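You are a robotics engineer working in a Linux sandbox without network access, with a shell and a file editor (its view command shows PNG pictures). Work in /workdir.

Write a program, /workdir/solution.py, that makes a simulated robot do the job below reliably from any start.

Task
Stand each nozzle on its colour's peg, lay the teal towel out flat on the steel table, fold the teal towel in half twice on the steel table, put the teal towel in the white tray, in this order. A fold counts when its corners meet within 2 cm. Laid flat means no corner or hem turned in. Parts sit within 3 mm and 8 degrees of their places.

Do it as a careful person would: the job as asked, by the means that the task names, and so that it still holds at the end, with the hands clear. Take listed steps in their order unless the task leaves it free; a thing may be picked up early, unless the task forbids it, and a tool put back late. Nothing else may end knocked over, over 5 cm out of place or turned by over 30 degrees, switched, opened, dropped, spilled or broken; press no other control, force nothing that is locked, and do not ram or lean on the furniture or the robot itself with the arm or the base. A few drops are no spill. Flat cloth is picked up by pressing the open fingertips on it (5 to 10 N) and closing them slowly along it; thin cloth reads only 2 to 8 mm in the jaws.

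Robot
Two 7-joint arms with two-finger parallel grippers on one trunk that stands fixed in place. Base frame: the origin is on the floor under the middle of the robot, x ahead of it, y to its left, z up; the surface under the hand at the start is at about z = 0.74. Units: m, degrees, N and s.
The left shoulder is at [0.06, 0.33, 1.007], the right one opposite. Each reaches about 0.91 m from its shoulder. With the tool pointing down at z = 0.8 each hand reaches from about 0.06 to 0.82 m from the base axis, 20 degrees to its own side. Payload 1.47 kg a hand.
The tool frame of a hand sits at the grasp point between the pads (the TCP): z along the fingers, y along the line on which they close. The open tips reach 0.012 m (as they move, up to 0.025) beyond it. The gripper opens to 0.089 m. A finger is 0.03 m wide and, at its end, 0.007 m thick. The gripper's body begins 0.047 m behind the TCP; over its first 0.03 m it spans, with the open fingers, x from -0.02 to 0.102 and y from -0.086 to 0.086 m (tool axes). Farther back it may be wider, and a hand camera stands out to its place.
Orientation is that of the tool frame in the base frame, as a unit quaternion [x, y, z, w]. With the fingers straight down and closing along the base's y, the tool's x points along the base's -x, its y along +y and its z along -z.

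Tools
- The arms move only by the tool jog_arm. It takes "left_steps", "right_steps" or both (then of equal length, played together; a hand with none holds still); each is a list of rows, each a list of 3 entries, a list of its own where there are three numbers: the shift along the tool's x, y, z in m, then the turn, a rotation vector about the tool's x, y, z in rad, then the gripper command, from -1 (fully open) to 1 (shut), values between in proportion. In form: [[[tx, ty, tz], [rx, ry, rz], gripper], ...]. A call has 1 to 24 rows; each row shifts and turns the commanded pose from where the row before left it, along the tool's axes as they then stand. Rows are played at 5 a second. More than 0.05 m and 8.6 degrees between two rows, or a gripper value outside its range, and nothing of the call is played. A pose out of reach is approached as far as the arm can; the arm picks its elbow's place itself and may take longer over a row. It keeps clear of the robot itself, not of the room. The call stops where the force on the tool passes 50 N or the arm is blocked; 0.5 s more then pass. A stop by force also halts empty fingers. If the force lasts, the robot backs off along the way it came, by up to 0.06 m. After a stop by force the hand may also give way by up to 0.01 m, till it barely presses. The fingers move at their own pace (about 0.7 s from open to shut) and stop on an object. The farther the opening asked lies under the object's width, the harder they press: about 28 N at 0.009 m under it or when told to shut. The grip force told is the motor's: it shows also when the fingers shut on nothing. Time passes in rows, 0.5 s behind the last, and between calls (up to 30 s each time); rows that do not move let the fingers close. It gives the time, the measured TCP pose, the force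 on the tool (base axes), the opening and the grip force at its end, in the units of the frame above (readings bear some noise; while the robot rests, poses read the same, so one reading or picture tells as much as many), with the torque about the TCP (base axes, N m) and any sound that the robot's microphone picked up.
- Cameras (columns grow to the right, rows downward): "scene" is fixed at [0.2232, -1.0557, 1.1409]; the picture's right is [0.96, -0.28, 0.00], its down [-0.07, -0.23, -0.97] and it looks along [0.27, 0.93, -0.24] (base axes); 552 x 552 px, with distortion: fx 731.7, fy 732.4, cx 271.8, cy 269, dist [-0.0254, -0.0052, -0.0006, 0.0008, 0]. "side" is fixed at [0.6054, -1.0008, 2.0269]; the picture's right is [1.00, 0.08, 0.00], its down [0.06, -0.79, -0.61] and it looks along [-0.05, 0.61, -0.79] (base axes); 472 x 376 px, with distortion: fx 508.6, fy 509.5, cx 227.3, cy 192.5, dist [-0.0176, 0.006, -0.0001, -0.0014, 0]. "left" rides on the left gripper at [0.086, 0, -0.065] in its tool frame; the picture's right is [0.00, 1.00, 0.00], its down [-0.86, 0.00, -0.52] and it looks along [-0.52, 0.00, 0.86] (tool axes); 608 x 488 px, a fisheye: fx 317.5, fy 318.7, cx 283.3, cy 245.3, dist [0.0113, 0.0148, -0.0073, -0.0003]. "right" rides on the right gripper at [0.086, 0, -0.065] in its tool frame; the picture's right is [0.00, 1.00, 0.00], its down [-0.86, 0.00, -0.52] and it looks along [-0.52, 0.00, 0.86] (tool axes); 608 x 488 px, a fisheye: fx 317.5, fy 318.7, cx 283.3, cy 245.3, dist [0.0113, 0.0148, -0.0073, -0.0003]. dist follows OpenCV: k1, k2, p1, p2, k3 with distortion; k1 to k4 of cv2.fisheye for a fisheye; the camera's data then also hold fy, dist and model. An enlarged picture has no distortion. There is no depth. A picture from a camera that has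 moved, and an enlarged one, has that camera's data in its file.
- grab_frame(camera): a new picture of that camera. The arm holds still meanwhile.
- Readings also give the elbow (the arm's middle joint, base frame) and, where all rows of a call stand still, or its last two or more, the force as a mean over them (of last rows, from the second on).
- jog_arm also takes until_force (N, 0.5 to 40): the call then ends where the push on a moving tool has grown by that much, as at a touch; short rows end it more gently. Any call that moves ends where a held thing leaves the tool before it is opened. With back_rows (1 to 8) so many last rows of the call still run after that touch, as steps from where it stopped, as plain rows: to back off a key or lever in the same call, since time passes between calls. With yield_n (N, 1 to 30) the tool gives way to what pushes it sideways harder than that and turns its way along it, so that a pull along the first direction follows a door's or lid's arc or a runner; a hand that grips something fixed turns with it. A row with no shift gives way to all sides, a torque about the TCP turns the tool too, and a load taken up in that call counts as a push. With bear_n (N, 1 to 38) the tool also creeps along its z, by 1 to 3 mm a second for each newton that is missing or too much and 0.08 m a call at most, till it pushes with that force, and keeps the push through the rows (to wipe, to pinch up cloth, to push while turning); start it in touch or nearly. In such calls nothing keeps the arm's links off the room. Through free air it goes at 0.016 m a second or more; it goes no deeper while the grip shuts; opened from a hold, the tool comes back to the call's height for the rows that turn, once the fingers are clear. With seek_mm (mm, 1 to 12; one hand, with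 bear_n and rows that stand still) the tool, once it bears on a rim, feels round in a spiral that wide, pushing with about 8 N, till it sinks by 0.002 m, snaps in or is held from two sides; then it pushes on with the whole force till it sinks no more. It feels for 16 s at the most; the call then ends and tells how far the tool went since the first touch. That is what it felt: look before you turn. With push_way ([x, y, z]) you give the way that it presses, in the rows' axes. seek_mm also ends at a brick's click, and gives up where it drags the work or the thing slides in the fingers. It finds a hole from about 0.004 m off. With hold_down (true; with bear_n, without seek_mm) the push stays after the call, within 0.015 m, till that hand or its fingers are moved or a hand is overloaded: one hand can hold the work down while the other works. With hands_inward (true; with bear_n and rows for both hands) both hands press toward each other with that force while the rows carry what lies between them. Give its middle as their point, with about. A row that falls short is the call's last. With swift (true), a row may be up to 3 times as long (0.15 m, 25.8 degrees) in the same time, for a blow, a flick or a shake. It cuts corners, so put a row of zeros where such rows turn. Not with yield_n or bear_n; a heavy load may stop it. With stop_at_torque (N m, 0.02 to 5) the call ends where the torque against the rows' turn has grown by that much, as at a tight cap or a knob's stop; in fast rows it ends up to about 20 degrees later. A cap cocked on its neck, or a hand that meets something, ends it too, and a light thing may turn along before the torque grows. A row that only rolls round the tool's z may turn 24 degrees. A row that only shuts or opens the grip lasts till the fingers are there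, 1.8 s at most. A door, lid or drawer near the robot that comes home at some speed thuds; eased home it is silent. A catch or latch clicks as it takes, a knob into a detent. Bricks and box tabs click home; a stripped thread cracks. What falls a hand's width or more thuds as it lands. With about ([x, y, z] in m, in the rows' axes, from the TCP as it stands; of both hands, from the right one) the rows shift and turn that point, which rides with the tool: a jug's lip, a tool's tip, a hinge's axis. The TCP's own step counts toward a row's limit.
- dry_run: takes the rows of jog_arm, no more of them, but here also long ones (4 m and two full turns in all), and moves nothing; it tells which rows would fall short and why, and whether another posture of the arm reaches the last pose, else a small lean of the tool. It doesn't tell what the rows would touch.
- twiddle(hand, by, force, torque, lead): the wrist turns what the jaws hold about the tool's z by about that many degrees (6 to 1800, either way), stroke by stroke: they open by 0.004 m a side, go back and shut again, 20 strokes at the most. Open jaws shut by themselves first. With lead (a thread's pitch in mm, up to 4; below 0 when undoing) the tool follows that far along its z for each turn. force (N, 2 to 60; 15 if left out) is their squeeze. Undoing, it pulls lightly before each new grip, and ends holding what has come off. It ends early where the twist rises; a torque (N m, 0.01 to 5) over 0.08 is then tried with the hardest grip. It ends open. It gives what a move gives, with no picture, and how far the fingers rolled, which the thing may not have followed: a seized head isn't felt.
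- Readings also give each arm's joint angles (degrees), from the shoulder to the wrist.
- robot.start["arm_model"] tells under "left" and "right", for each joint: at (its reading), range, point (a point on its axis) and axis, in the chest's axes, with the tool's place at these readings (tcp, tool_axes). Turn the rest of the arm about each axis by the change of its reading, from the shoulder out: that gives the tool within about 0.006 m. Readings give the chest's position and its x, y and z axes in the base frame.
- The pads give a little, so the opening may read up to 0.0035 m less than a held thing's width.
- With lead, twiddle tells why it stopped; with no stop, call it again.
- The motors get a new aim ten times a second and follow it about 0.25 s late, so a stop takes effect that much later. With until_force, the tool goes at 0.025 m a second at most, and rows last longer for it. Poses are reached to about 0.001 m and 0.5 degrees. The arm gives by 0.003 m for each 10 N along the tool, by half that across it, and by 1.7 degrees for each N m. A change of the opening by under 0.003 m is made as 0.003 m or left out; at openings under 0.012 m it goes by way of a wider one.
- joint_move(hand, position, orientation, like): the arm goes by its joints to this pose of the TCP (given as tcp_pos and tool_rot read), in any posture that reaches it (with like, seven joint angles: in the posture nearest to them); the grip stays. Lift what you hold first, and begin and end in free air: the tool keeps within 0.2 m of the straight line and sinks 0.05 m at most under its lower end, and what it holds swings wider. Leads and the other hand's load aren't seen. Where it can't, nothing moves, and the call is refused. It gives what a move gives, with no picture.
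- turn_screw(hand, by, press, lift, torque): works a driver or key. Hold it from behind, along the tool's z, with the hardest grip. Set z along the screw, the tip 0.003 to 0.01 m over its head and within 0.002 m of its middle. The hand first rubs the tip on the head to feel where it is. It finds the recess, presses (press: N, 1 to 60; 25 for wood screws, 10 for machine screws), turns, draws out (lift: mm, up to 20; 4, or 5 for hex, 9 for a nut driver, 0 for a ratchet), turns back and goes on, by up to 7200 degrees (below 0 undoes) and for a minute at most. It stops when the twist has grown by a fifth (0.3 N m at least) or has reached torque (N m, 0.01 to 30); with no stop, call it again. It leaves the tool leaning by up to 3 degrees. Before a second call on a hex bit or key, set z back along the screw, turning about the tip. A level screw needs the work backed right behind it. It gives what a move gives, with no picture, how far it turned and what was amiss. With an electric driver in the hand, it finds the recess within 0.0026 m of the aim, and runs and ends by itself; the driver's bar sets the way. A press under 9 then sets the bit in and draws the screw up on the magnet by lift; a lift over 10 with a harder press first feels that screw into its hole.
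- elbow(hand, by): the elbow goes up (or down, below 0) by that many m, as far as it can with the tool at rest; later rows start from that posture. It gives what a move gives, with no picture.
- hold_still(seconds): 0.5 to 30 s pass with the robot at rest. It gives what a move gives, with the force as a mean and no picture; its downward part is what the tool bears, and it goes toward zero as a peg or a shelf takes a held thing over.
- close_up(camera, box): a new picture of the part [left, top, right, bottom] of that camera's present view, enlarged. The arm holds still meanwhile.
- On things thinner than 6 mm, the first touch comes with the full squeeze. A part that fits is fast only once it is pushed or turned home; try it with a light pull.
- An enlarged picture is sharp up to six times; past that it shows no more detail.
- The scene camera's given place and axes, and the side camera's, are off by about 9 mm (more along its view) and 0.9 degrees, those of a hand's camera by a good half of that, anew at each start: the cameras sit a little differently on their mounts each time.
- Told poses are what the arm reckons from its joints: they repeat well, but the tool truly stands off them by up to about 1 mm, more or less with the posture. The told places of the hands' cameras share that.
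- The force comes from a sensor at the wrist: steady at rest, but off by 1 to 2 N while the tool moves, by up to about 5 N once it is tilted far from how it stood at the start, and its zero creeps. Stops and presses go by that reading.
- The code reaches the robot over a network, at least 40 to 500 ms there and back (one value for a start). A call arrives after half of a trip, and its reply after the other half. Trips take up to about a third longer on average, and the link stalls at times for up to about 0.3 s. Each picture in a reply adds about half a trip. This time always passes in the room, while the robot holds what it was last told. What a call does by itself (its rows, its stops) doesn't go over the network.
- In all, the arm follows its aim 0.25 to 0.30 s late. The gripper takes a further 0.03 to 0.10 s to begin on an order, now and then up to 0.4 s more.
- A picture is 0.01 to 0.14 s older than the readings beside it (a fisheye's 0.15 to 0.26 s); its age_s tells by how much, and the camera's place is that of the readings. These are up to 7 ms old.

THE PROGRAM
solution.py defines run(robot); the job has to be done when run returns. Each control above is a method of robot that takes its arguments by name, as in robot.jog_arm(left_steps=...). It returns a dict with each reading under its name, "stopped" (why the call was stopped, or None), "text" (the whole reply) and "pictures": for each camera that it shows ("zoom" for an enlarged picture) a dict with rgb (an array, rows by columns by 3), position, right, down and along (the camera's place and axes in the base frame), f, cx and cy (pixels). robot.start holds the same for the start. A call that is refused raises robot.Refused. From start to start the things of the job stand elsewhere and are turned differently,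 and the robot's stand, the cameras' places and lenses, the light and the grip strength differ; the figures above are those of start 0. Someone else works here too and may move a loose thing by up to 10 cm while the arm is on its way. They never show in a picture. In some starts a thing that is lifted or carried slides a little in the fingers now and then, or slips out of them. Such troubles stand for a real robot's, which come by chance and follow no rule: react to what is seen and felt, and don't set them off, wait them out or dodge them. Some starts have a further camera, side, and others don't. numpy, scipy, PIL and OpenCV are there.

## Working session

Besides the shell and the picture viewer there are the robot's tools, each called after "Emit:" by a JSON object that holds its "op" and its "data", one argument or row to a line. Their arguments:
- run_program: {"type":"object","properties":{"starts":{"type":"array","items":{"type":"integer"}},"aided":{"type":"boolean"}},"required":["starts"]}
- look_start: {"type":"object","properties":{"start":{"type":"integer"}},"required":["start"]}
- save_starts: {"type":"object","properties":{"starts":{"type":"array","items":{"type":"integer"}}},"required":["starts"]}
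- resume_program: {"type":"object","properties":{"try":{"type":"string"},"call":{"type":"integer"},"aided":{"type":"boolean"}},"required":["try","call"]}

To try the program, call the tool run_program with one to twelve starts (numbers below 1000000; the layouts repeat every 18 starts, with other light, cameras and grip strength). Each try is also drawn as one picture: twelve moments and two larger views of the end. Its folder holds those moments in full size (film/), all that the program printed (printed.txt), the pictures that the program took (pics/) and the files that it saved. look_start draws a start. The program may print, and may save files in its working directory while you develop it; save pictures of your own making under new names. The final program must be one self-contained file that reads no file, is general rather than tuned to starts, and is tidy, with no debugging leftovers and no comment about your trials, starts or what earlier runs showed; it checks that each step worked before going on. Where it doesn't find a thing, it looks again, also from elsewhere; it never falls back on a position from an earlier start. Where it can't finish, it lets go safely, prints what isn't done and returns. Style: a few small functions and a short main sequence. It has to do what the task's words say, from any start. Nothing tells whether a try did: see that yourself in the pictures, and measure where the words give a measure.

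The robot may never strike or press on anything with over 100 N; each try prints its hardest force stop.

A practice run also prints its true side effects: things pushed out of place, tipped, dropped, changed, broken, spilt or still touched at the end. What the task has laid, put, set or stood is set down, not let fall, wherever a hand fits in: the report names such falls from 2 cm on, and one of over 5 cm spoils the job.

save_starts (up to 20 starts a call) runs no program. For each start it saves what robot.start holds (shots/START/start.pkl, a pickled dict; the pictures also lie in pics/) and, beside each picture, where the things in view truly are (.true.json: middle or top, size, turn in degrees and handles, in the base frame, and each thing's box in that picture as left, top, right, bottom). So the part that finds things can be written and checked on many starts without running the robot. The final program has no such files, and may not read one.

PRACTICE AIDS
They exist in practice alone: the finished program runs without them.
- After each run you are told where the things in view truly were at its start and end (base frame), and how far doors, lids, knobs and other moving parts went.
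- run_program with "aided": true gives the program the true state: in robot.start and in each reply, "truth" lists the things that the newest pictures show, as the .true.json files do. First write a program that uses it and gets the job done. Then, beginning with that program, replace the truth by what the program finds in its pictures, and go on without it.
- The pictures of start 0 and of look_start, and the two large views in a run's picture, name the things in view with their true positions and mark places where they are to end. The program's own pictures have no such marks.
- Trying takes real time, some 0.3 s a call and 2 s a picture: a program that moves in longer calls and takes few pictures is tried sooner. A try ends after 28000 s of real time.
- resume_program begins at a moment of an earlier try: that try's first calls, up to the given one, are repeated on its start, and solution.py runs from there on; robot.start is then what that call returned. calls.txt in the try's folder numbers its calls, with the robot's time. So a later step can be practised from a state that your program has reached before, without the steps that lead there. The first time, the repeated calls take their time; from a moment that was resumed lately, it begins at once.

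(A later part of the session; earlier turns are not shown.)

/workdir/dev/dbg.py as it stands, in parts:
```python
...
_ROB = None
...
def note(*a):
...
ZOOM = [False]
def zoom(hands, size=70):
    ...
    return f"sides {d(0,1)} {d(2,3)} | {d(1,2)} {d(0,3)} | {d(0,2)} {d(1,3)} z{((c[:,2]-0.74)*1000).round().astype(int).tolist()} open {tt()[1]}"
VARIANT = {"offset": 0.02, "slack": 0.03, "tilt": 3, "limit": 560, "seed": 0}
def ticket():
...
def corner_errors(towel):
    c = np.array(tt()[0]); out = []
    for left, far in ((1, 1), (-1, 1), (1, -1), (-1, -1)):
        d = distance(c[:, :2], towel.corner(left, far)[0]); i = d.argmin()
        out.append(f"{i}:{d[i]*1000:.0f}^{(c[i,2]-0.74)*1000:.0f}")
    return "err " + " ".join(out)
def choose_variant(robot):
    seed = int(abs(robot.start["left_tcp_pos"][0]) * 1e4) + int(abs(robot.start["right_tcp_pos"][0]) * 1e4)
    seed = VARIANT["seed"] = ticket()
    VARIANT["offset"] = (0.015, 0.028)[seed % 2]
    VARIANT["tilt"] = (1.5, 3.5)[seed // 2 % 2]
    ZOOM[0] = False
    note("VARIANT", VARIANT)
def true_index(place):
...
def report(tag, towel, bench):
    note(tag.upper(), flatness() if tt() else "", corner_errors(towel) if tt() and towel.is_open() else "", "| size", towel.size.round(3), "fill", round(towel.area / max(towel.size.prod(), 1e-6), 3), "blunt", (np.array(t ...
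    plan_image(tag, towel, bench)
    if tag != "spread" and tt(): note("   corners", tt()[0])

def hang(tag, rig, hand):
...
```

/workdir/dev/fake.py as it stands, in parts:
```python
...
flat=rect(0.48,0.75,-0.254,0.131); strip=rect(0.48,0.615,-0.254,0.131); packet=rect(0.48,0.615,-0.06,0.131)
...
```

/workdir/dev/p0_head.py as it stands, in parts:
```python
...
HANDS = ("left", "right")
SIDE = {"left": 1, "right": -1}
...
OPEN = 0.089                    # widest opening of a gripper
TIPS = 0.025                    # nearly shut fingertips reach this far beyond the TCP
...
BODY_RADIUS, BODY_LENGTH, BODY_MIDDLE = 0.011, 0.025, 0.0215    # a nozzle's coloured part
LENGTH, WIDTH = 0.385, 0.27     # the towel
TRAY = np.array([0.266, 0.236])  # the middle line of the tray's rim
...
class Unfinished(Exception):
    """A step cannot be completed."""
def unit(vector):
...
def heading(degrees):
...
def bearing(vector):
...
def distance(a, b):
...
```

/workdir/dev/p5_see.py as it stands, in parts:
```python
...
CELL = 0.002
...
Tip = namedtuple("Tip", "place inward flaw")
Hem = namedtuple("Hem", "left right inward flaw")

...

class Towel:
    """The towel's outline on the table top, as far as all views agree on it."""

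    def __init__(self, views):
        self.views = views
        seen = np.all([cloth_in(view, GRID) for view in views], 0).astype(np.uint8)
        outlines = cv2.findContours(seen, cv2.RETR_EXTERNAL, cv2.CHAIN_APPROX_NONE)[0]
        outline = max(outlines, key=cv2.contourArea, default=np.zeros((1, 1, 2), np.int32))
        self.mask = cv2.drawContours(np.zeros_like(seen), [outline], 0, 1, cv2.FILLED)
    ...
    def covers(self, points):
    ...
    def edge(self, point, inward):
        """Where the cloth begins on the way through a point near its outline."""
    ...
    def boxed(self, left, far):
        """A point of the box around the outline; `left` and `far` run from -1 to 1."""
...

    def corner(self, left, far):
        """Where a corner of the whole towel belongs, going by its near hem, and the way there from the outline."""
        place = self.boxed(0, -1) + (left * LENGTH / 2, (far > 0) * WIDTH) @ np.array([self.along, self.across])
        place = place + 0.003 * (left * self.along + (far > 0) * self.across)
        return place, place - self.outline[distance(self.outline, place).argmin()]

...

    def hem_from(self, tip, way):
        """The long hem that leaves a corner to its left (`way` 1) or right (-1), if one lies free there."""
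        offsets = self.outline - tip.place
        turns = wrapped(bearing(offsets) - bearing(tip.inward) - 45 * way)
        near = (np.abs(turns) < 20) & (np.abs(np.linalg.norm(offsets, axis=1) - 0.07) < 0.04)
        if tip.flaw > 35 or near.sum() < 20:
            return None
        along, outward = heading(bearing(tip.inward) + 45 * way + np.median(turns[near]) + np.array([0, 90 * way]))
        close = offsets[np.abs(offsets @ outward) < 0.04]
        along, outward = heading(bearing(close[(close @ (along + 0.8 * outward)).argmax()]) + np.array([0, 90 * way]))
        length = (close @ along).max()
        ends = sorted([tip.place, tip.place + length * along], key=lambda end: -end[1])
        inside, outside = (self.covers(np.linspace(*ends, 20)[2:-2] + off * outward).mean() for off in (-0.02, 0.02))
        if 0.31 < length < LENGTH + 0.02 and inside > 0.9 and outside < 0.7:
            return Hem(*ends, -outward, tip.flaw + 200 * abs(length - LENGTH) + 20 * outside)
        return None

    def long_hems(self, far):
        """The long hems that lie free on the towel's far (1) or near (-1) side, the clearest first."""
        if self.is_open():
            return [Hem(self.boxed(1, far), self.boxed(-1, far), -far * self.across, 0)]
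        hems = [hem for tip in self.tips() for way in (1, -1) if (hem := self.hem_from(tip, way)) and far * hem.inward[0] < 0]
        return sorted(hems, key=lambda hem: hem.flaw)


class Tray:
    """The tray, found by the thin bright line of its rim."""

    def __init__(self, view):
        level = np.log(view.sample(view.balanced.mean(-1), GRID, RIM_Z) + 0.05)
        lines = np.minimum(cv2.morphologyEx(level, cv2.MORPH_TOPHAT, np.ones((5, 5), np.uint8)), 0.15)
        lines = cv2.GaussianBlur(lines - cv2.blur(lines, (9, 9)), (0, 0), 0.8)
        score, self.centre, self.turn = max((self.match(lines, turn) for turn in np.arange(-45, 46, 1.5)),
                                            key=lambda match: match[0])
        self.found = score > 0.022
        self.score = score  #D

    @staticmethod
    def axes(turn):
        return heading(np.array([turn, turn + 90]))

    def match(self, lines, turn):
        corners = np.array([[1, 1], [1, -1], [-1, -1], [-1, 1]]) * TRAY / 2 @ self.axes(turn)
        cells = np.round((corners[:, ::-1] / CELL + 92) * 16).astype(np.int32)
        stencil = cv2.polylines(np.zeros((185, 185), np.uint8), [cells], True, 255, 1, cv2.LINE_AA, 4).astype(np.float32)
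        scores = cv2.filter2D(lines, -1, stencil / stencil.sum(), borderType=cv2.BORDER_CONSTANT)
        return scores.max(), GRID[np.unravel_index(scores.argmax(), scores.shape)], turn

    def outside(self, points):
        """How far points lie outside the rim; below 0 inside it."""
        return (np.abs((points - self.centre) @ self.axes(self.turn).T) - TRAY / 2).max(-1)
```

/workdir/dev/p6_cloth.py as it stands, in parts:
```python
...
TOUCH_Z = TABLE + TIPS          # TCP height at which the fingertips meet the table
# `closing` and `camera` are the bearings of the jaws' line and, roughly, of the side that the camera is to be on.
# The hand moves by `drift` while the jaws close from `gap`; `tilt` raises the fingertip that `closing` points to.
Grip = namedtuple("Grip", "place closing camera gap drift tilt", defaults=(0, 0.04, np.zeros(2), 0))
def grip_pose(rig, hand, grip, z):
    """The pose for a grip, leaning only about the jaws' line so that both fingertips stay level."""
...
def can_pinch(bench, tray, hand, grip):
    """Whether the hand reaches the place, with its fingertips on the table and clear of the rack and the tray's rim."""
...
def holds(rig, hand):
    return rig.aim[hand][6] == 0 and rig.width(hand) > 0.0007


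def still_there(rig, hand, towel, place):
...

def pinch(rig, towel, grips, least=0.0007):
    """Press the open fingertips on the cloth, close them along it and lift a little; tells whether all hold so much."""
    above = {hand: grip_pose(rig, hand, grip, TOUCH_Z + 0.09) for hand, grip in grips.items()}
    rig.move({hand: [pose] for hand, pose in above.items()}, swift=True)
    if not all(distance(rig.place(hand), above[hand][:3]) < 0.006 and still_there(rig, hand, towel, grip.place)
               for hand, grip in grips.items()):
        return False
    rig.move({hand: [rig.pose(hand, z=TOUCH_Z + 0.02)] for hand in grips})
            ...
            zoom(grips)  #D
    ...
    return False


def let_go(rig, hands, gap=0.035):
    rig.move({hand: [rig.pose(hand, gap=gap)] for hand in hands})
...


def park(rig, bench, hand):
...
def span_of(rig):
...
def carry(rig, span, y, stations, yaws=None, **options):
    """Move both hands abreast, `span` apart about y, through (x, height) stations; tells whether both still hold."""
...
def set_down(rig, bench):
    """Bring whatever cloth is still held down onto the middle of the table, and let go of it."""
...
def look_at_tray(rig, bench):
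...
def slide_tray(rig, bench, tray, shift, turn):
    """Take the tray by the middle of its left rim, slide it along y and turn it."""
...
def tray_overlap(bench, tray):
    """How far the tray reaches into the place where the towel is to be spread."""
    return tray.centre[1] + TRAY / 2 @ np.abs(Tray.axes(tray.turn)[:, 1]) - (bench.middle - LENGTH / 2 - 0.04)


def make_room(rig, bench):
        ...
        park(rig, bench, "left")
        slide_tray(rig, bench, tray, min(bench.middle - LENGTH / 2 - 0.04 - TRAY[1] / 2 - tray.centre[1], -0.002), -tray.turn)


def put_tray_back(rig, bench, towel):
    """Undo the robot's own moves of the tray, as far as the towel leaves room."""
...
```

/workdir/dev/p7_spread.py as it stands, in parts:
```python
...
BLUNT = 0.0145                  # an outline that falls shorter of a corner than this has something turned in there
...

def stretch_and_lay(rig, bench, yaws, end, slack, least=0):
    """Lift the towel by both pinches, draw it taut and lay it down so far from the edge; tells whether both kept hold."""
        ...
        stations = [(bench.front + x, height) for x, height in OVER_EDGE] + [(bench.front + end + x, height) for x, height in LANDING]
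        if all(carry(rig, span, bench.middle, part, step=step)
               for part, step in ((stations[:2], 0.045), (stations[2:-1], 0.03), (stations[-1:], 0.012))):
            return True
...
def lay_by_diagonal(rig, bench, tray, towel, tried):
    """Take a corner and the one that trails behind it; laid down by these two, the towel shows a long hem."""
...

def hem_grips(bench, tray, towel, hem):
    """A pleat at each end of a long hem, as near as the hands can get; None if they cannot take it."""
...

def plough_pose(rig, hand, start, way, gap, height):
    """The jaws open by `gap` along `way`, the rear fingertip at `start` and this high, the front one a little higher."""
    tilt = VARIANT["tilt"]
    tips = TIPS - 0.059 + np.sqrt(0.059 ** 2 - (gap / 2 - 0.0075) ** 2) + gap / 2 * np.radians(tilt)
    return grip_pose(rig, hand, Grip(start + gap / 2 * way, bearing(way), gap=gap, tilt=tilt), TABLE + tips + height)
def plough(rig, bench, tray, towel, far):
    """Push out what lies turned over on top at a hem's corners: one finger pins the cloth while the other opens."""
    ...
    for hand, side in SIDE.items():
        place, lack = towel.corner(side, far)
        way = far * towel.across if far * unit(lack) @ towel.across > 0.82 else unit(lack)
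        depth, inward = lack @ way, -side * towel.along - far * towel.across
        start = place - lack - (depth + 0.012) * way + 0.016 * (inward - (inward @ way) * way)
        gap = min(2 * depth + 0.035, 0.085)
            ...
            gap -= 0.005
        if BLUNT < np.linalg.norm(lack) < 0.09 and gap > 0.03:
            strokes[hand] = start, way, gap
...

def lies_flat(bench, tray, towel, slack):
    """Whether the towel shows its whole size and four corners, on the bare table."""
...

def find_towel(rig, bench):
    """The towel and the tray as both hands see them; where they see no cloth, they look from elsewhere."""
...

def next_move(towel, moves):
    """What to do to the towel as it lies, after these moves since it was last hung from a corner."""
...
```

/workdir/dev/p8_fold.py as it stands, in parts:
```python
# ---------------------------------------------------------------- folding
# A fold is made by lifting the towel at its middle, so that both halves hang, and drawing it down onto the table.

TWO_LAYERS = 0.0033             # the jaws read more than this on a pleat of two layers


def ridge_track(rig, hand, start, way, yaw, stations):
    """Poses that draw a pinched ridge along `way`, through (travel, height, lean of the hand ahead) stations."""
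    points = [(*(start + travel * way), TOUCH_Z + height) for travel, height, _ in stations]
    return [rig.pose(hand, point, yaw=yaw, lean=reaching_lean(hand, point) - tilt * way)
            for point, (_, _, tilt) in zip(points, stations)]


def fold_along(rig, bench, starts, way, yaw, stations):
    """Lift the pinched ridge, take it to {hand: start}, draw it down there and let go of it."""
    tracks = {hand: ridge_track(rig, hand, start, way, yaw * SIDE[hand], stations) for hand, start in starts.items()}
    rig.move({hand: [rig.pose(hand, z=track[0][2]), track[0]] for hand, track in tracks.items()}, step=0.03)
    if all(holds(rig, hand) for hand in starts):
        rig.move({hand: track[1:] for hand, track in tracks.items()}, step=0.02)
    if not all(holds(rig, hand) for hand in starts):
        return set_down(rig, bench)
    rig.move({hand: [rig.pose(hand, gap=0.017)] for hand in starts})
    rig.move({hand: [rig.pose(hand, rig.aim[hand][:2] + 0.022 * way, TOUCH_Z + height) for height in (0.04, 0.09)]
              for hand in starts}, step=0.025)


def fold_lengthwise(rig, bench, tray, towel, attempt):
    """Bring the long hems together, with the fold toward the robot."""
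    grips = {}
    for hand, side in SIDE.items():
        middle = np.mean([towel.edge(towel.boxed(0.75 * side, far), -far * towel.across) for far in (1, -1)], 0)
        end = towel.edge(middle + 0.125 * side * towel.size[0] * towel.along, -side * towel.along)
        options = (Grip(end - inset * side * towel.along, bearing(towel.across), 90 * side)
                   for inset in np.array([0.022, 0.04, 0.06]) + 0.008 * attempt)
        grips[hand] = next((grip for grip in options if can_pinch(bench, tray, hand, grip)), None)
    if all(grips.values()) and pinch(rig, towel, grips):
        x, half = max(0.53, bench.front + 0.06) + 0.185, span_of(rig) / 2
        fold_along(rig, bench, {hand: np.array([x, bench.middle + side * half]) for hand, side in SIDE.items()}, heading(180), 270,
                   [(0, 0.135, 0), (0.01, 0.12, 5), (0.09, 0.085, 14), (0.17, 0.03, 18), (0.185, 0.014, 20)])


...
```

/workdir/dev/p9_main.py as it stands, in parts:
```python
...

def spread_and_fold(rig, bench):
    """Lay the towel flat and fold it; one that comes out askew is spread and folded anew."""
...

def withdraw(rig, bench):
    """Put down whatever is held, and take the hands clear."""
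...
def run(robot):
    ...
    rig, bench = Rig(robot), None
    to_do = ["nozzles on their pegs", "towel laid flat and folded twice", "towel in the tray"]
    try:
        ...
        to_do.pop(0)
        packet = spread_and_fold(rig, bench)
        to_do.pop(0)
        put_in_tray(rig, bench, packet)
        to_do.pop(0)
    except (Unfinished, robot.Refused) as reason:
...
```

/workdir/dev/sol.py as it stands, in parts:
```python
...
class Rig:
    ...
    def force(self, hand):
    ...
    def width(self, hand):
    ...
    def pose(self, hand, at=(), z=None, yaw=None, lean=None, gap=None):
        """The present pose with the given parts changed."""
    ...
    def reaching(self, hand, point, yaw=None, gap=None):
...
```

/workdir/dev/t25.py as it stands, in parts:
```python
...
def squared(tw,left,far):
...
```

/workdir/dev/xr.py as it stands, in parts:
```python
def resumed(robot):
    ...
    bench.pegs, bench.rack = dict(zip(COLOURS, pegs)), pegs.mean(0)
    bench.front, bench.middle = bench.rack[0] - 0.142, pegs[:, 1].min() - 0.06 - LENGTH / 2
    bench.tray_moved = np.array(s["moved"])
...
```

```bash
cd /workdir/dev; python3 - <<'EOF'
import re
def sub(f,a,b):
    s=open(f).read(); assert s.count(a)==1,(f,a,s.count(a)); open(f,'w').write(s.replace(a,b))
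def between(f,a,b,new):
    s=open(f).read(); i=s.index(a); j=s.index(b,i) if b else len(s); open(f,'w').write(s[:i]+new+s[j:])
sub('p0_head.py','LENGTH, WIDTH = 0.385, 0.27     # the towel','LENGTH, WIDTH = 0.39, 0.272     # the towel')
sub('p3_survey.py','pegs[:, 1].min() - 0.06 - LENGTH / 2 ','pegs[:, 1].min() - 0.058 - LENGTH / 2')
sub('xr.py','- 0.06 - LENGTH','- 0.058 - LENGTH')
sub('p5_see.py','class Towel:','''def straightest(points, outward):
    """The line (normal, offset) on which most of these outline points lie, its normal near `outward`."""
    normals = heading(bearing(outward) + np.arange(-15, 15.1, 0.5))
    offsets = points @ normals.T
    votes = np.exp(-((offsets[:, None] - offsets) / CELL) ** 2).sum(1)
    point, turn = np.unravel_index(votes.argmax(), votes.shape)
    return normals[turn], offsets[point, turn] + CELL / 2


class Towel:''')
between('p5_see.py','    def corner(self','    def hem_from','''    def squared(self, left, far):
        """Where the two edges at a corner would meet, and the way from there along the short one."""
        outward = np.array([left * self.along, far * self.across])
        nearby = self.outline[((self.outline - self.centre) @ outward.T > self.size / 2 - 0.15).all(1)]
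        normals, offsets = zip(*(straightest(nearby, way) for way in outward))
        return np.linalg.solve(normals, offsets), heading(bearing(normals[0]) + 90 * left * far)

    def lack(self, left, far):
        """The outline's point nearest to where a corner of the whole towel belongs, and the way on to there."""
        start, way = self.squared(left, -far)
        place = start + WIDTH * way
        reached = self.outline[distance(self.outline, place).argmin()]
        return reached, (place - reached) * (not self.covers(place))

    def bluntness(self, far):
        """By how much the outline falls short of the corners of the far (1) or near (-1) hem."""
        return max(np.linalg.norm(self.lack(left, far)[1]) for left in (1, -1))

    def is_open(self):
        """Whether the towel lies as a rectangle of its full length, with no more than flaps turned in."""
        return self.area > max(0.68 * LENGTH * WIDTH, 0.8 * self.size.prod()) and abs(self.size[0] - LENGTH) < 0.03

    def is_flat(self, slack):
        """Whether the towel shows four sharp corners and the whole length of each hem."""
        if not self.is_open() or self.area < 0.95 * LENGTH * WIDTH:
            return False
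        corners = np.array([self.squared(left, far)[0] for left, far in ((1, 1), (-1, 1), (-1, -1), (1, -1))])
        shortfalls = [LENGTH, WIDTH] * 2 - distance(corners, np.roll(corners, -1, 0))
        note("  flat?", shortfalls.round(3), [distance(self.outline, corner).min().round(3) for corner in corners], slack)  #D
        return max(*shortfalls, *(distance(self.outline, corner).min() for corner in corners)) < slack

    def measures(self, length, width):
        """Whether the outline is a rectangle of this size."""
        return np.abs(self.size - [length, width]).max() < 0.014 and self.area > 0.9 * self.size.prod()

''')
sub('p5_see.py','''        """The long hem that leaves a corner to its left (`way` 1) or right (-1), if one lies free there."""''','''        """The long hem that leaves a corner to its left (`way` 1) or right (-1), if all of it lies free there."""''')
sub('p5_see.py','if 0.31 < length < LENGTH + 0.02 and','if -0.035 < length - LENGTH < 0.015 and')
sub('p5_see.py','Hem(*ends, -outward, tip.flaw + 200 * abs(length - LENGTH) + 20 * outside)','Hem(*ends, -outward)')
sub('p5_see.py','"left right inward flaw"','"left right inward"')
between('p5_see.py','    def long_hems','\n\nclass Tray','''    def long_hem(self, far):
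        """The open towel's far (1) or near (-1) hem; of one in two layers, the hem of the longer, upper one, or None."""
        if self.is_open():
            return Hem(self.boxed(1, far), self.boxed(-1, far), -far * self.across)
        tips = [tip for tip in self.tips() if tip.place[0] < self.outline[:, 0].min() + 0.012]
        return next((hem for tip in tips for way in (1, -1) if (hem := self.hem_from(tip, way)) and hem.inward[0] > 0), None)
''')
between('p6_cloth.py','def pinch(','def let_go','''def pinch(rig, towel, grips, press=6, widths=ANY_PLEAT):
    """Press the open fingertips on the cloth (N), close them along it and lift a little; tells whether all hold such a width."""
    above = {hand: grip_pose(rig, hand, grip, TOUCH_Z + 0.09) for hand, grip in grips.items()}
    rig.move({hand: [pose] for hand, pose in above.items()}, swift=True)
    if not all(distance(rig.place(hand), above[hand][:3]) < 0.006 and still_there(rig, hand, towel, grip.place)
               for hand, grip in grips.items()):
        return False
    rig.move({hand: [rig.pose(hand, z=TOUCH_Z + 0.02)] for hand in grips})
    wanted = {hand: rig.force(hand)[2] + press for hand in grips}
    rig.move({hand: [rig.pose(hand, z=TOUCH_Z - 0.002)] for hand in grips}, until_force=12)
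    note("  press", [(rig.aim[hand].round(3), rig.force(hand)[2]) for hand in grips])  #D
    if all(rig.place(hand)[2] < TOUCH_Z + 0.016 for hand in grips):
        strokes = {}
        for hand, grip in grips.items():
            z = rig.aim[hand][2] - np.clip(0.00043 * (wanted[hand] - rig.force(hand)[2]), -0.002, 0.005)
            strokes[hand] = [rig.pose(hand, rig.aim[hand][:2] + share * grip.drift, z, gap=(1 - share) * grip.gap)
                             for share in np.linspace(0, 1, 7)]
        rig.move({hand: stroke + stroke[-1:] for hand, stroke in strokes.items()})
        note("  closed", [(rig.width(hand), rig.force(hand)) for hand in grips])  #D
        if min(rig.width(hand) for hand in grips) > widths[0]:
            rig.move({hand: [rig.pose(hand, z=rig.aim[hand][2] + 0.02)] for hand in grips}, step=0.01)
            note("  lifted", [rig.width(hand) for hand in grips])  #D
            if all(widths[0] < rig.width(hand) < widths[1] for hand in grips):
                return True
        note("  thin", [rig.width(hand) for hand in grips])  #D
        rig.move({hand: stroke[::-1] for hand, stroke in strokes.items()})      # stroke the pleats out again
    let_go(rig, grips, max(grip.gap for grip in grips.values()))
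    return False


''')
sub('p6_cloth.py','''# `closing` and''','''ANY_PLEAT, ONE_LAYER, TWO_LAYERS = (0.0007, OPEN), (0.0015, 0.0038), (0.0033, OPEN)     # what the shut jaws read
# `closing` and''')
sub('p6_cloth.py','rig.width(hand) > 0.0007','rig.width(hand) > ANY_PLEAT[0]')
between('p6_cloth.py','def put_tray_back',None,'''def put_tray_back(rig, bench):
    """Undo the robot's own moves of the tray."""
    for _ in range(4):
        if abs(bench.tray_moved[0]) < 0.01:
            return
        slide_tray(rig, bench, look_at_tray(rig, bench)[0], *-bench.tray_moved)

''')
sub('p6_cloth.py','(bench.middle - LENGTH / 2 - 0.04)','(bench.middle - LENGTH / 2 - 0.037)')
sub('p6_cloth.py','LENGTH / 2 - 0.04 - TRAY','LENGTH / 2 - 0.037 - TRAY')
# spreading
between('p7_spread.py','def hem_grips','def plough_pose','''def hem_grips(bench, tray, towel, hem, attempt):
    """A pleat at each end of a long hem, as near as the hands can get; None if they cannot take it."""
    along, grips = unit(hem.left - hem.right), {}
    for hand, end in zip(HANDS, (hem.left, hem.right)):
        inward = -SIDE[hand] * along
        side = towel.edge(end + 0.018 * hem.inward, inward) - 0.018 * hem.inward
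        options = (Grip(towel.edge(side + inset * inward, hem.inward) + 0.014 * hem.inward, bearing(along), drift=0.02 * inward)
                   for inset in np.array([VARIANT["inset"], 0.045, 0.06]) + 0.004 * attempt)
        grips[hand] = next((grip for grip in options if can_pinch(bench, tray, hand, grip)), None)
    return grips if all(grips.values()) and abs(bearing(along) - 90) < 50 else None


def lay_by_hem(rig, bench, tray, towel, far, attempt):
    """Lift the towel by a long hem, lay it down with the other one trailing and stroke the pleats out.

    Taken by its near hem the towel turns over, and that hem comes down as a flap on top. Tells whether it was lifted.
    """
    grips = hem_grips(bench, tray, towel, towel.long_hem(far), attempt)
    note("hem", far, grips and [true_index(g.place) for g in grips.values()])  #D
    if not (grips and pinch(rig, towel, grips, 5, ANY_PLEAT if attempt else ONE_LAYER)):
        return False
    turn = 90 - bearing(grips["right"].drift)
    yaws = {hand: SIDE[hand] * np.clip(SIDE[hand] * (rig.aim[hand][3] + turn), 30, 305) for hand in HANDS}
    if stretch_and_lay(rig, bench, yaws, 0.275 if far > 0 else 0.22, 0.008, span_of(rig), VARIANT["tuck"] * (far > 0)):
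        zoom(HANDS)  #D
        tuck = VARIANT["tuck"] * (far > 0)
        strokes = {}
        for hand, grip in grips.items():
            start = rig.aim[hand][:2] + TIPS * np.sin(np.radians(rig.aim[hand][4:6]))
            strokes[hand] = [grip_pose(rig, hand, Grip(start + [0, SIDE[hand] * travel], 90, gap=gap), TOUCH_Z - 0.002)
                             for travel, gap in [(0, 0), *np.linspace((0, 0), (0.024 + tuck, grip.gap), 6)]]
        rig.move(strokes)
        let_go(rig, HANDS, grips["left"].gap)
    return True


''')
sub('p7_spread.py','end, slack, least=0):','end, slack, least=0, tuck=0):')
sub('p7_spread.py','''        if all(carry(rig, span, bench.middle, part, step=step)
               for part, step in ((stations[:2], 0.045), (stations[2:-1], 0.03), (stations[-1:], 0.012))):''','''        if all(carry(rig, span - 2 * inward, bench.middle, part, step=step)
               for part, step, inward in ((stations[:2], 0.045, 0), (stations[2:-1], 0.03, 0), (stations[-1:], 0.012, tuck))):''')
sub('p7_spread.py','''    tilt = VARIANT["tilt"]
''','''    tilt = 1.5
''')
sub('p7_spread.py','place, lack = towel.corner(side, far)','reached, lack = towel.lack(side, far)')
sub('p7_spread.py','start = place - lack - (depth','start = reached - (depth')
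sub('p7_spread.py','if BLUNT < np.linalg.norm(lack) < 0.09','if BLUNT - 0.002 < np.linalg.norm(lack) < 0.09')
between('p7_spread.py','def lies_flat','def find_towel','''def lies_clear(bench, tray, towel):
    """Whether the towel lies crosswise on the bare table."""
    return (towel.along[1] > 0.8 and towel.outline[:, 0].min() > bench.front - 0.005
            and min(distance(towel.outline, peg).min() for peg in bench.pegs.values()) > 0.024
            and (not tray.found or tray.outside(towel.outline).min() > 0))


''')
between('p7_spread.py','def next_move',None,'''def since(moves, *kinds):
    """The moves made after the last one of these kinds."""
    return list(itertools.takewhile(lambda move: move not in kinds, reversed(moves)))


def next_move(towel, moves):
    """What to do to the towel as it lies, after these moves."""
    if not towel.is_open():
        return "flip" if moves[-1:] == ["diagonal"] and towel.long_hem(-1) else "diagonal"
    smoothings, ploughings = since(moves, "flip", "diagonal").count("smooth"), since(moves, "flip", "diagonal", "smooth")
    if towel.bluntness(1) > BLUNT:
        if len(ploughings) < (1 if smoothings else 4):
            return "plough far"
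    elif smoothings and towel.bluntness(-1) > BLUNT and ploughings.count("plough near") < 2:
        return "plough near"
    elif smoothings < 3:
        return "smooth"
    return "flip" if since(moves, "diagonal").count("flip") < 5 else "diagonal"


def spread(rig, bench):
    """Work on the towel, a move at a time, till it lies flat."""
    tried, moves, misses = [], [], 0
    for _ in range(120):
        towel, tray = find_towel(rig, bench)
        report("spread", towel, bench)  #D
        if towel.is_flat(0.009 + 0.001 * min(moves.count("smooth"), 4)) and lies_clear(bench, tray, towel):
            return towel
        if _ROB.last["clock"] > VARIANT["limit"]: raise Unfinished("time")  #D
        if tray.found and tray_overlap(bench, tray) > 0.03 and tray.outside(towel.outline).min() > 0.01:
            make_room(rig, bench)
            continue
        move = next_move(towel, moves) if misses < 3 else "diagonal"
        if move == "diagonal":
            lay_by_diagonal(rig, bench, tray, towel, tried)
        elif move.startswith("plough"):
            plough(rig, bench, tray, towel, 1 if move == "plough far" else -1)
        elif not lay_by_hem(rig, bench, tray, towel, 1 if move == "smooth" else -1, misses):
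            misses += 1
            continue
        moves.append(move)
        misses = 0
    raise Unfinished("the towel could not be laid flat")


''')
open('p8_fold.py','w').write('''# ---------------------------------------------------------------- folding
# A fold is made by lifting the towel at its middle, so that both halves hang. Drawn up over the table's front edge
# from there, the layers close on each other evenly.

FLAT, STRIP, PACKET = (LENGTH, WIDTH), (LENGTH + 0.004, WIDTH / 2 + 0.002), (LENGTH / 2 + 0.006, WIDTH / 2 + 0.005)


def draw_over_edge(rig, bench, ends, yaw, hanging, tray=None):
    """Lift a pinched fold, draw it up over the edge, lay it down at {hand: end} and let go of it."""
    turn, floor, rim = (tray.turn, 0.004, 0.02) if tray else (0, 0, 0)
    way = heading(turn)
    edges = {hand: end - way * (end[0] - bench.front) / way[0] for hand, end in ends.items()}
    stages = ((edges, 0.035, [(0.06, hanging + 0.03)]),
              (edges, 0.04, [(-0.035, hanging + 0.03), (-0.035, rim + 0.06), (0.03, rim + 0.04)]),
              (ends, 0.02, [(-0.03, rim + 0.03), (0, floor + 0.014)]))
    rig.move({hand: [rig.pose(hand, z=TOUCH_Z + hanging + 0.03)] for hand in ends}, step=0.03)
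    for origins, step, stations in stages:
        if all(holds(rig, hand) for hand in ends):
            rig.move({hand: [rig.reaching(hand, (*(origin + travel * way), TOUCH_Z + height), yaw=SIDE[hand] * yaw + turn)
                             for travel, height in stations] for hand, origin in origins.items()}, step=step)
    note("  drawn", [rig.width(hand) for hand in ends])  #D
    if not all(holds(rig, hand) for hand in ends):
        return set_down(rig, bench)
    rig.move({hand: [rig.pose(hand, gap=0.017)] for hand in ends})
    rig.move({hand: [rig.pose(hand, end + 0.022 * way, TOUCH_Z + floor + height) for height in (0.04, 0.09)]
              for hand, end in ends.items()}, step=0.025)


def fold_lengthwise(rig, bench, tray, towel, attempt):
    """Bring the long hems together; they come to lie toward the robot."""
    grips = {}
    for hand, side in SIDE.items():
        middle = np.mean([towel.edge(towel.boxed(0.75 * side, far), -far * towel.across) for far in (1, -1)], 0)
        end = towel.edge(middle + 0.125 * side * towel.size[0] * towel.along, -side * towel.along)
        options = (Grip(end - inset * side * towel.along, bearing(towel.across), 90 * side)
                   for inset in np.array([0.022, 0.04, 0.06]) + 0.008 * attempt)
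        grips[hand] = next((grip for grip in options if can_pinch(bench, tray, hand, grip)), None)
    if all(grips.values()) and pinch(rig, towel, grips):
        ends = {hand: np.array([bench.front + 0.17, bench.middle + side * span_of(rig) / 2]) for hand, side in SIDE.items()}
        draw_over_edge(rig, bench, ends, 270, WIDTH / 2)


def fold_across(rig, bench, tray, towel, attempt):
    """Bring the strip's ends together; they come to lie toward the robot."""
    middle = np.mean([towel.edge(towel.boxed(side, 0), -side * towel.along) for side in (1, -1)], 0)
    grip = Grip(middle - (0.01, 0.025, 0, 0.035, 0.015)[attempt] * towel.across, bearing(towel.along))
    park(rig, bench, "left")
    if pinch(rig, towel, {"right": grip}, 9.5, TWO_LAYERS if attempt < 4 else ANY_PLEAT):
        draw_over_edge(rig, bench, {"right": np.array([bench.front + 0.205, bench.middle - 0.11])}, 90, LENGTH / 2)


def fold_twice(rig, bench, towel):
    """Fold the flat towel, checking its outline after each fold; gives the packet, or None if a fold went wrong."""
    tray = Tray(towel.views[1])
    for fold, before, after in ((fold_lengthwise, FLAT, STRIP), (fold_across, STRIP, PACKET)):
        for attempt in range(5):
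            fold(rig, bench, tray, towel, attempt)
            towel, tray = find_towel(rig, bench)
            report("fold1" if fold is fold_lengthwise else "fold2", towel, bench)  #D
            if not towel.measures(*before):
                break
        if not towel.measures(*after):
            return None
    return towel


def draw_into_tray(rig, bench, tray, packet, attempt):
    """Scoop up the packet's fold, one fingertip on it and one beyond it, and draw the packet over the tray's rim."""
    inward = -packet.along * np.sign(packet.along[0])
    fold = packet.edge(packet.centre - inward * packet.size[0] / 2, inward)
    grip = Grip(fold + (0.005 + 0.002 * attempt) * inward, bearing(inward), 90, 0.03, 0.015 * inward)
    if can_pinch(bench, tray, "right", grip) and pinch(rig, packet, {"right": grip}, 9, TWO_LAYERS):
        draw_over_edge(rig, bench, {"right": tray.centre + 0.078 * heading(tray.turn)}, 90, LENGTH / 2, tray)


def put_in_tray(rig, bench, packet):
    """Tells whether the packet came to lie in the tray, still folded."""
    for attempt in range(5):
        park(rig, bench, "left")
        draw_into_tray(rig, bench, look_at_tray(rig, bench)[0], packet, attempt)
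        tray, view = look_at_tray(rig, bench)
        packet = Towel([view])
        report("end", packet, bench)  #D
        if tray.outside(packet.outline).max() < 0:
            return packet.measures(*1.02 * np.array(PACKET))
        packet, _ = find_towel(rig, bench)
        if not packet.measures(*PACKET):
            break
    return False


''')
between('p9_main.py','def spread_and_fold','def withdraw','''def fold_into_tray(rig, bench):
    """Lay the towel flat, fold it and put it in the tray; where it comes out askew, it is spread and folded anew."""
    make_room(rig, bench)
    for _ in range(5):
        packet = fold_twice(rig, bench, spread(rig, bench))
        if packet and put_in_tray(rig, bench, packet):
            return
    raise Unfinished("the towel did not stay neatly folded")


''')
sub('p9_main.py','"towel laid flat and folded twice", "towel in the tray"]','"towel laid flat, folded twice and in the tray", "tray back in its place"]')
sub('p9_main.py','packet = spread_and_fold(rig, bench)','fold_into_tray(rig, bench)')
sub('p9_main.py','put_in_tray(rig, bench, packet)\n        to_do','put_tray_back(rig, bench)\n        to_do')
# debugging helpers
sub('dbg.py','towel.corner(left, far)[0]','sum(towel.lack(left, far))')
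sub('dbg.py','''"blunt", (np.array(towel.bluntness()) * 1000).round().astype(int).tolist(), "flaws"''','''"blunt", [round(np.linalg.norm(towel.lack(l, f)[1]) * 1000) for f in (1, -1) for l in (1, -1)] if towel.is_open() else "", "flaws"''')
sub('dbg.py','{"offset": 0.02, "slack": 0.03, "tilt": 3, "limit": 560, "seed": 0}','{"tuck": 0, "inset": 0.032, "limit": 700, "seed": 0}')
sub('dbg.py','''    VARIANT["offset"] = (0.015, 0.028)[seed % 2]
    VARIANT["tilt"] = (1.5, 3.5)[seed // 2 % 2]
''','''    VARIANT["tuck"] = (0, 0.008)[seed % 2]
''')
EOF
cat > x2.py <<'EOF'

def run(robot):
    rig, bench, J = resumed(robot)
    ZOOM[0] = J.get("zoom", False)
    for v in J.get("smooths", []):
        VARIANT.update(v); note("VARIANT", v)
        towel, tray = find_towel(rig, bench); report("spread", towel, bench); towel.is_flat(0.01)
        lay_by_hem(rig, bench, tray, towel, 1, 0)
    ZOOM[0] = False
    towel, tray = find_towel(rig, bench); report("spread", towel, bench); towel.is_flat(0.01)
    if J.get("fold"):
        packet = fold_twice(rig, bench, towel)
        note("result", packet and put_in_tray(rig, bench, packet))
        put_tray_back(rig, bench)
        withdraw(rig, bench)
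EOF
python3 build.py xr.py x2.py && cat fake.py | head -50; python3 jobs.py '[dict(run="026_start67",**k) for k in (dict(smooths=[dict(tuck=0.008)],zoom=True,fold=1),dict(smooths=[dict(tuck=0)],zoom=True))]'
```

```text
"""A kinematic stand-in for the robot, to catch coding errors before a slow run."""
import pickle,sys,os,numpy as np,cv2
from scipy.spatial.transform import Rotation as R
import sol
from sol import *
import time; time.sleep=lambda s:None
class Fake:
    class Refused(Exception): pass
    def __init__(s,shapes):
        s.start=pickle.load(open('/workdir/shots/0/start.pkl','rb')); s.r={k:v for k,v in s.start.items() if k not in('pictures','truth')}
        s.shapes=shapes; s.k=0; s.n=0; s.was=False; s.tray=np.array([0.615,-0.405])
    def reply(s,**k):
        s.n+=1
        if s.n>3000: raise SystemExit('too many calls')
        return dict(s.r,**dict(dict(stopped=None,text='',pictures={}),**k))
    def jog_arm(s,**k):
        stopped=None
        for h in HANDS:
            rows=k.get(h+'_steps',[]); assert len(rows)<=24
            p=np.array(s.r[h+'_tcp_pos']); q=R.from_quat(s.r[h+'_tool_rot'])
            for t,w,g in rows:
                m=3 if k.get('swift') else 1
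                assert np.linalg.norm(t)<=0.05*m and np.degrees(np.linalg.norm(w))<=8.6*m,(t,w)
                p=p+q.apply(t); q=q*R.from_rotvec(w); old=s.r[h+'_grip_width']; s.r[h+'_grip_width']=max((1-g)/2*OPEN,0.002)
                if old<0.003 and s.r[h+'_grip_width']>0.003: s.was=True
                if k.get('until_force')==2.5 and abs(p[1]+0.06)>s.span/2: stopped='force'; break
            if rows and p[2]<TOUCH_Z and 'until_force' in k: p[2]=TOUCH_Z+0.002; stopped='force'
            s.r[h+'_tcp_pos']=p.tolist(); s.r[h+'_tool_rot']=q.as_quat().tolist()
        return s.reply(stopped=stopped)
    span=0.43
    def __getattr__(s,name): return lambda **k:s.reply()
    def grab_frame(s,camera):
        if camera=='scene': return s.reply()
        if s.was: s.k=min(s.k+1,len(s.shapes)-1); s.was=False
        p=dict(s.start['pictures'][camera]); q=R.from_quat(s.r[camera+'_tool_rot'])
        p.update(position=np.array(s.r[camera+'_tcp_pos'])+q.apply([0.086,0,-0.065]),right=q.apply([0,1,0]),down=q.apply([-0.857,0,-0.515]),along=q.apply([-0.515,0,0.857]))
        v=View(p,np.zeros(6)); h,w=p['rgb'].shape[:2]; px=np.stack(np.meshgrid(np.arange(w),np.arange(h)),-1)
        g=v.on_plane(px,TABLE+0.002); im=np.full((h,w,3),170,np.uint8)
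        top=np.zeros((1200,1600),np.uint8); cv2.fillPoly(top,[((np.array(s.shapes[s.k])+[0,0.8])*1000)[:,::-1].astype(np.int32)],1)
        g2=v.on_plane(px,RIM_Z); im[abs((abs(g2-s.tray)-TRAY/2).max(-1))<0.002]=230
        im[cv2.remap(top,((g[...,1]+0.8)*1000).astype(np.float32),(g[...,0]*1000).astype(np.float32),cv2.INTER_NEAREST)>0]=(20,110,108)
        p['rgb']=im
        return s.reply(pictures={camera:p})
class B: pass
def bench():
    b=Bench.__new__(Bench); b.pegs=dict(zip(COLOURS,np.array([[0.59,0.336-0.054*i] for i in range(4)]))); b.rack=np.array([0.59,0.255]); b.front=0.448; b.wall=0.5; b.middle=-0.0785; b.tray_moved=np.zeros(2); return b
def rect(x0,x1,y0,y1): return [(x0,y0),(x1,y0),(x1,y1),(x0,y1)]
heap=[(0.55,-0.1),(0.62,-0.16),(0.7,-0.1),(0.7,0.02),(0.6,0.05)]
tri=[(0.72,0.16),(0.72,-0.28),(0.51,-0.14)]
flat=rect(0.48,0.75,-0.254,0.131); strip=rect(0.48,0.615,-0.254,0.131); packet=rect(0.48,0.615,-0.06,0.131)
2 jobs
```

```bash
cd /workdir; ls; ls dev; cat /tmp/jobs.json; wc -l dev/p*.py solution.py; ls runs | tail -20
```

```text
dev
mont.py
pics
runs
shots
solution.py
start0
base0.py
base1.py
build.py
cache.py
cam0.py
crop.py
dbg.py
e1.py
e10.py
e11.py
e12.py
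e13.py
e14.py
e15.py
e16.py
e2.py
e3.py
e4.py
e5.py
e6.py
e7.py
e8.py
e9.py
f2.py
f3.py
fake.py
jobs.py
off.py
old
old2
old3
old4
p0_head.py
p1_view.py
p2_rig.py
p3_survey.py
p4_nozzles.py
p5_see.py
p6_cloth.py
p7_spread.py
p8_fold.py
p9_main.py
r0.py
rs.py
sh2.py
sh3.py
show.py
sm.py
sol.py
states.pkl
t1.py
t10.py
t11.py
t12.py
t13.py
t2.py
t20.py
t21.py
t22.py
t23.py
t24.py
t25.py
t26.py
t27.py
t3.py
t4.py
t5.py
t6.py
t7.py
t8.py
t9.py
tr.py
view.py
x0.py
x1.py
x2.py
xr.py
[{"run": "026_start67", "smooths": [{"tuck": 0.008}], "zoom": true, "fold": 1, "state": {"model": {"left": {"at": [24.17, -20.43, -4.53, 128.89, -1.66, 71.51, -159.61], "range": [[-175.0, 175.0], [-116.0, 118.0], [-175.0, 175.0], [-3.0, 181.0], [-175.0, 175.0], [-95.0, 178.0], [-175.0, 175.0]], "point": [[0.06, 0.33, 0.0], [0.06, 0.33, 0.0], [-0.0333, 0.3719, 0.2746], [0.0131, 0.3556, 0.2928], [0.3413, 0.2356, 0.2576], [0.3413, 0.2356, 0.2576], [0.4124, 0.2091, 0.1606]], "axis": [[0.0, 0.0, -1.0], [0.4095, 0.9123, 0.0], [0.3185, -0.143, -0.9371], [0.3406, 0.9398, -0.0276], [-0.8885, 0.3314, 0.3174], [0.3494, 0.937, -0.0001], [0.0003, 0.0, 1.0]], "slides": [false, false, false, false, false, false, false], "tcp": [0.4124, 0.2091, 0.0108], "tool_axes": [[-1.0, 0.001, 0.0003], [0.001, 1.0, 0.0], [-0.0003, 0.0, -1.0]]}, "right": {"at": [56.28, -10.84, -26.35, 111.88, -4.97, 77.87, -148.82], "range": [[-175.0, 175.0], [-116.0, 118.0], [-175.0, 175.0], [-3.0, 181.0], [-175.0, 175.0], [-95.0, 178.0], [-175.0, 175.0]], "point": [[0.06, -0.33, 0.0], [0.06, -0.33, 0.0], [0.0294, -0.3758, 0.2878], [0.0745, -0.3503, 0.2966], [0.3777, -0.1733, 0.3003], [0.3777, -0.1733, 0.3003], [0.4427, -0.1338, 0.2034]], "axis": [[0.0, 0.0, 1.0], [-0.8317, 0.5552, 0.0], [-0.1044, -0.1564, 0.9822], [-0.5033, 0.8601, 0.0835], [0.8349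, 0.5089, -0.2096], [-0.5207, 0.8538, -0.0012], [0.0011, -0.0008, -1.0]], "slides": [false, false, false, false, false, false, false], "tcp": [0.4428, -0.1339, 0.0536], "tool_axes": [[-1.0, -0.0034, -0.0011], [-0.0034, 1.0, -0.0008], [0.0011, -0.0008, -1.0]]}}, "fix": {"left": [0.0050248, 0.0031493000000000003, -0.017318999999999998, 0.0016476, -0.0075141999999999995, -0.0053377], "right": [0.004279, 0.0011211, 0.0034653, 0.004814, -0.0016724, -0.0051399]}, "pegs": [0.5908, 0.3852, 0.5908, 0.3315, 0.5908, 0.2776, 0.5907, 0.2236], "cams": {"left": {"cx": 283.3, "cy": 245.3}, "right": {"cx": 283.3, "cy": 245.3}}, "moved": [-0.0632, 0.0]}}, {"run": "026_start67", "smooths": [{"tuck": 0}], "zoom": true, "state": {"model": {"left": {"at": [24.17, -20.43, -4.53, 128.89, -1.66, 71.51, -159.61], "range": [[-175.0, 175.0], [-116.0, 118.0], [-175.0, 175.0], [-3.0, 181.0], [-175.0, 175.0], [-95.0, 178.0], [-175.0, 175.0]], "point": [[0.06, 0.33, 0.0], [0.06, 0.33, 0.0], [-0.0333, 0.3719, 0.2746], [0.0131, 0.3556, 0.2928], [0.3413, 0.2356, 0.2576], [0.3413, 0.2356, 0.2576], [0.4124, 0.2091, 0.1606]], "axis": [[0.0, 0.0, -1.0], [0.4095, 0.9123, 0.0], [0.3185, -0.143, -0.9371], [0.3406, 0.9398, -0.0276], [-0.8885, 0.3314, 0.3174], [0.3494, 0.937, -0.0001], [0.0003, 0.0, 1.0]], "slides": [false, false, false, false, false, false, false], "tcp": [0.4124, 0.2091, 0.0108], "tool_axes": [[-1.0, 0.001, 0.0003], [0.001, 1.0, 0.0], [-0.0003, 0.0, -1.0]]}, "right": {"at": [56.28, -10.84, -26.35, 111.88, -4.97, 77.87, -148.82], "range": [[-175.0, 175.0], [-116.0, 118.0], [-175.0, 175.0], [-3.0, 181.0], [-175.0, 175.0], [-95.0, 178.0], [-175.0, 175.0]], "point": [[0.06, -0.33, 0.0], [0.06, -0.33, 0.0], [0.0294, -0.3758, 0.2878], [0.0745, -0.3503, 0.2966], [0.3777, -0.1733, 0.3003], [0.3777, -0.1733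, 0.3003], [0.4427, -0.1338, 0.2034]], "axis": [[0.0, 0.0, 1.0], [-0.8317, 0.5552, 0.0], [-0.1044, -0.1564, 0.9822], [-0.5033, 0.8601, 0.0835], [0.8349, 0.5089, -0.2096], [-0.5207, 0.8538, -0.0012], [0.0011, -0.0008, -1.0]], "slides": [false, false, false, false, false, false, false], "tcp": [0.4428, -0.1339, 0.0536], "tool_axes": [[-1.0, -0.0034, -0.0011], [-0.0034, 1.0, -0.0008], [0.0011, -0.0008, -1.0]]}}, "fix": {"left": [0.0050248, 0.0031493000000000003, -0.017318999999999998, 0.0016476, -0.0075141999999999995, -0.0053377], "right": [0.004279, 0.0011211, 0.0034653, 0.004814, -0.0016724, -0.0051399]}, "pegs": [0.5908, 0.3852, 0.5908, 0.3315, 0.5908, 0.2776, 0.5907, 0.2236], "cams": {"left": {"cx": 283.3, "cy": 245.3}, "right": {"cx": 283.3, "cy": 245.3}}, "moved": [-0.0632, 0.0]}}]    57 dev/p0_head.py
    73 dev/p1_view.py
   206 dev/p2_rig.py
   106 dev/p3_survey.py
   231 dev/p4_nozzles.py
   163 dev/p5_see.py
   172 dev/p6_cloth.py
   215 dev/p7_spread.py
    91 dev/p8_fold.py
    38 dev/p9_main.py
  1493 solution.py
  2845 total
025_start71
026_start54
026_start57
026_start58
026_start60
026_start61
026_start62
026_start63
026_start64
026_start65
026_start66
026_start67
026_start71
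027_start63
028_start63
029_start63
030_start63
031_start63
032_start63
033_start63
```

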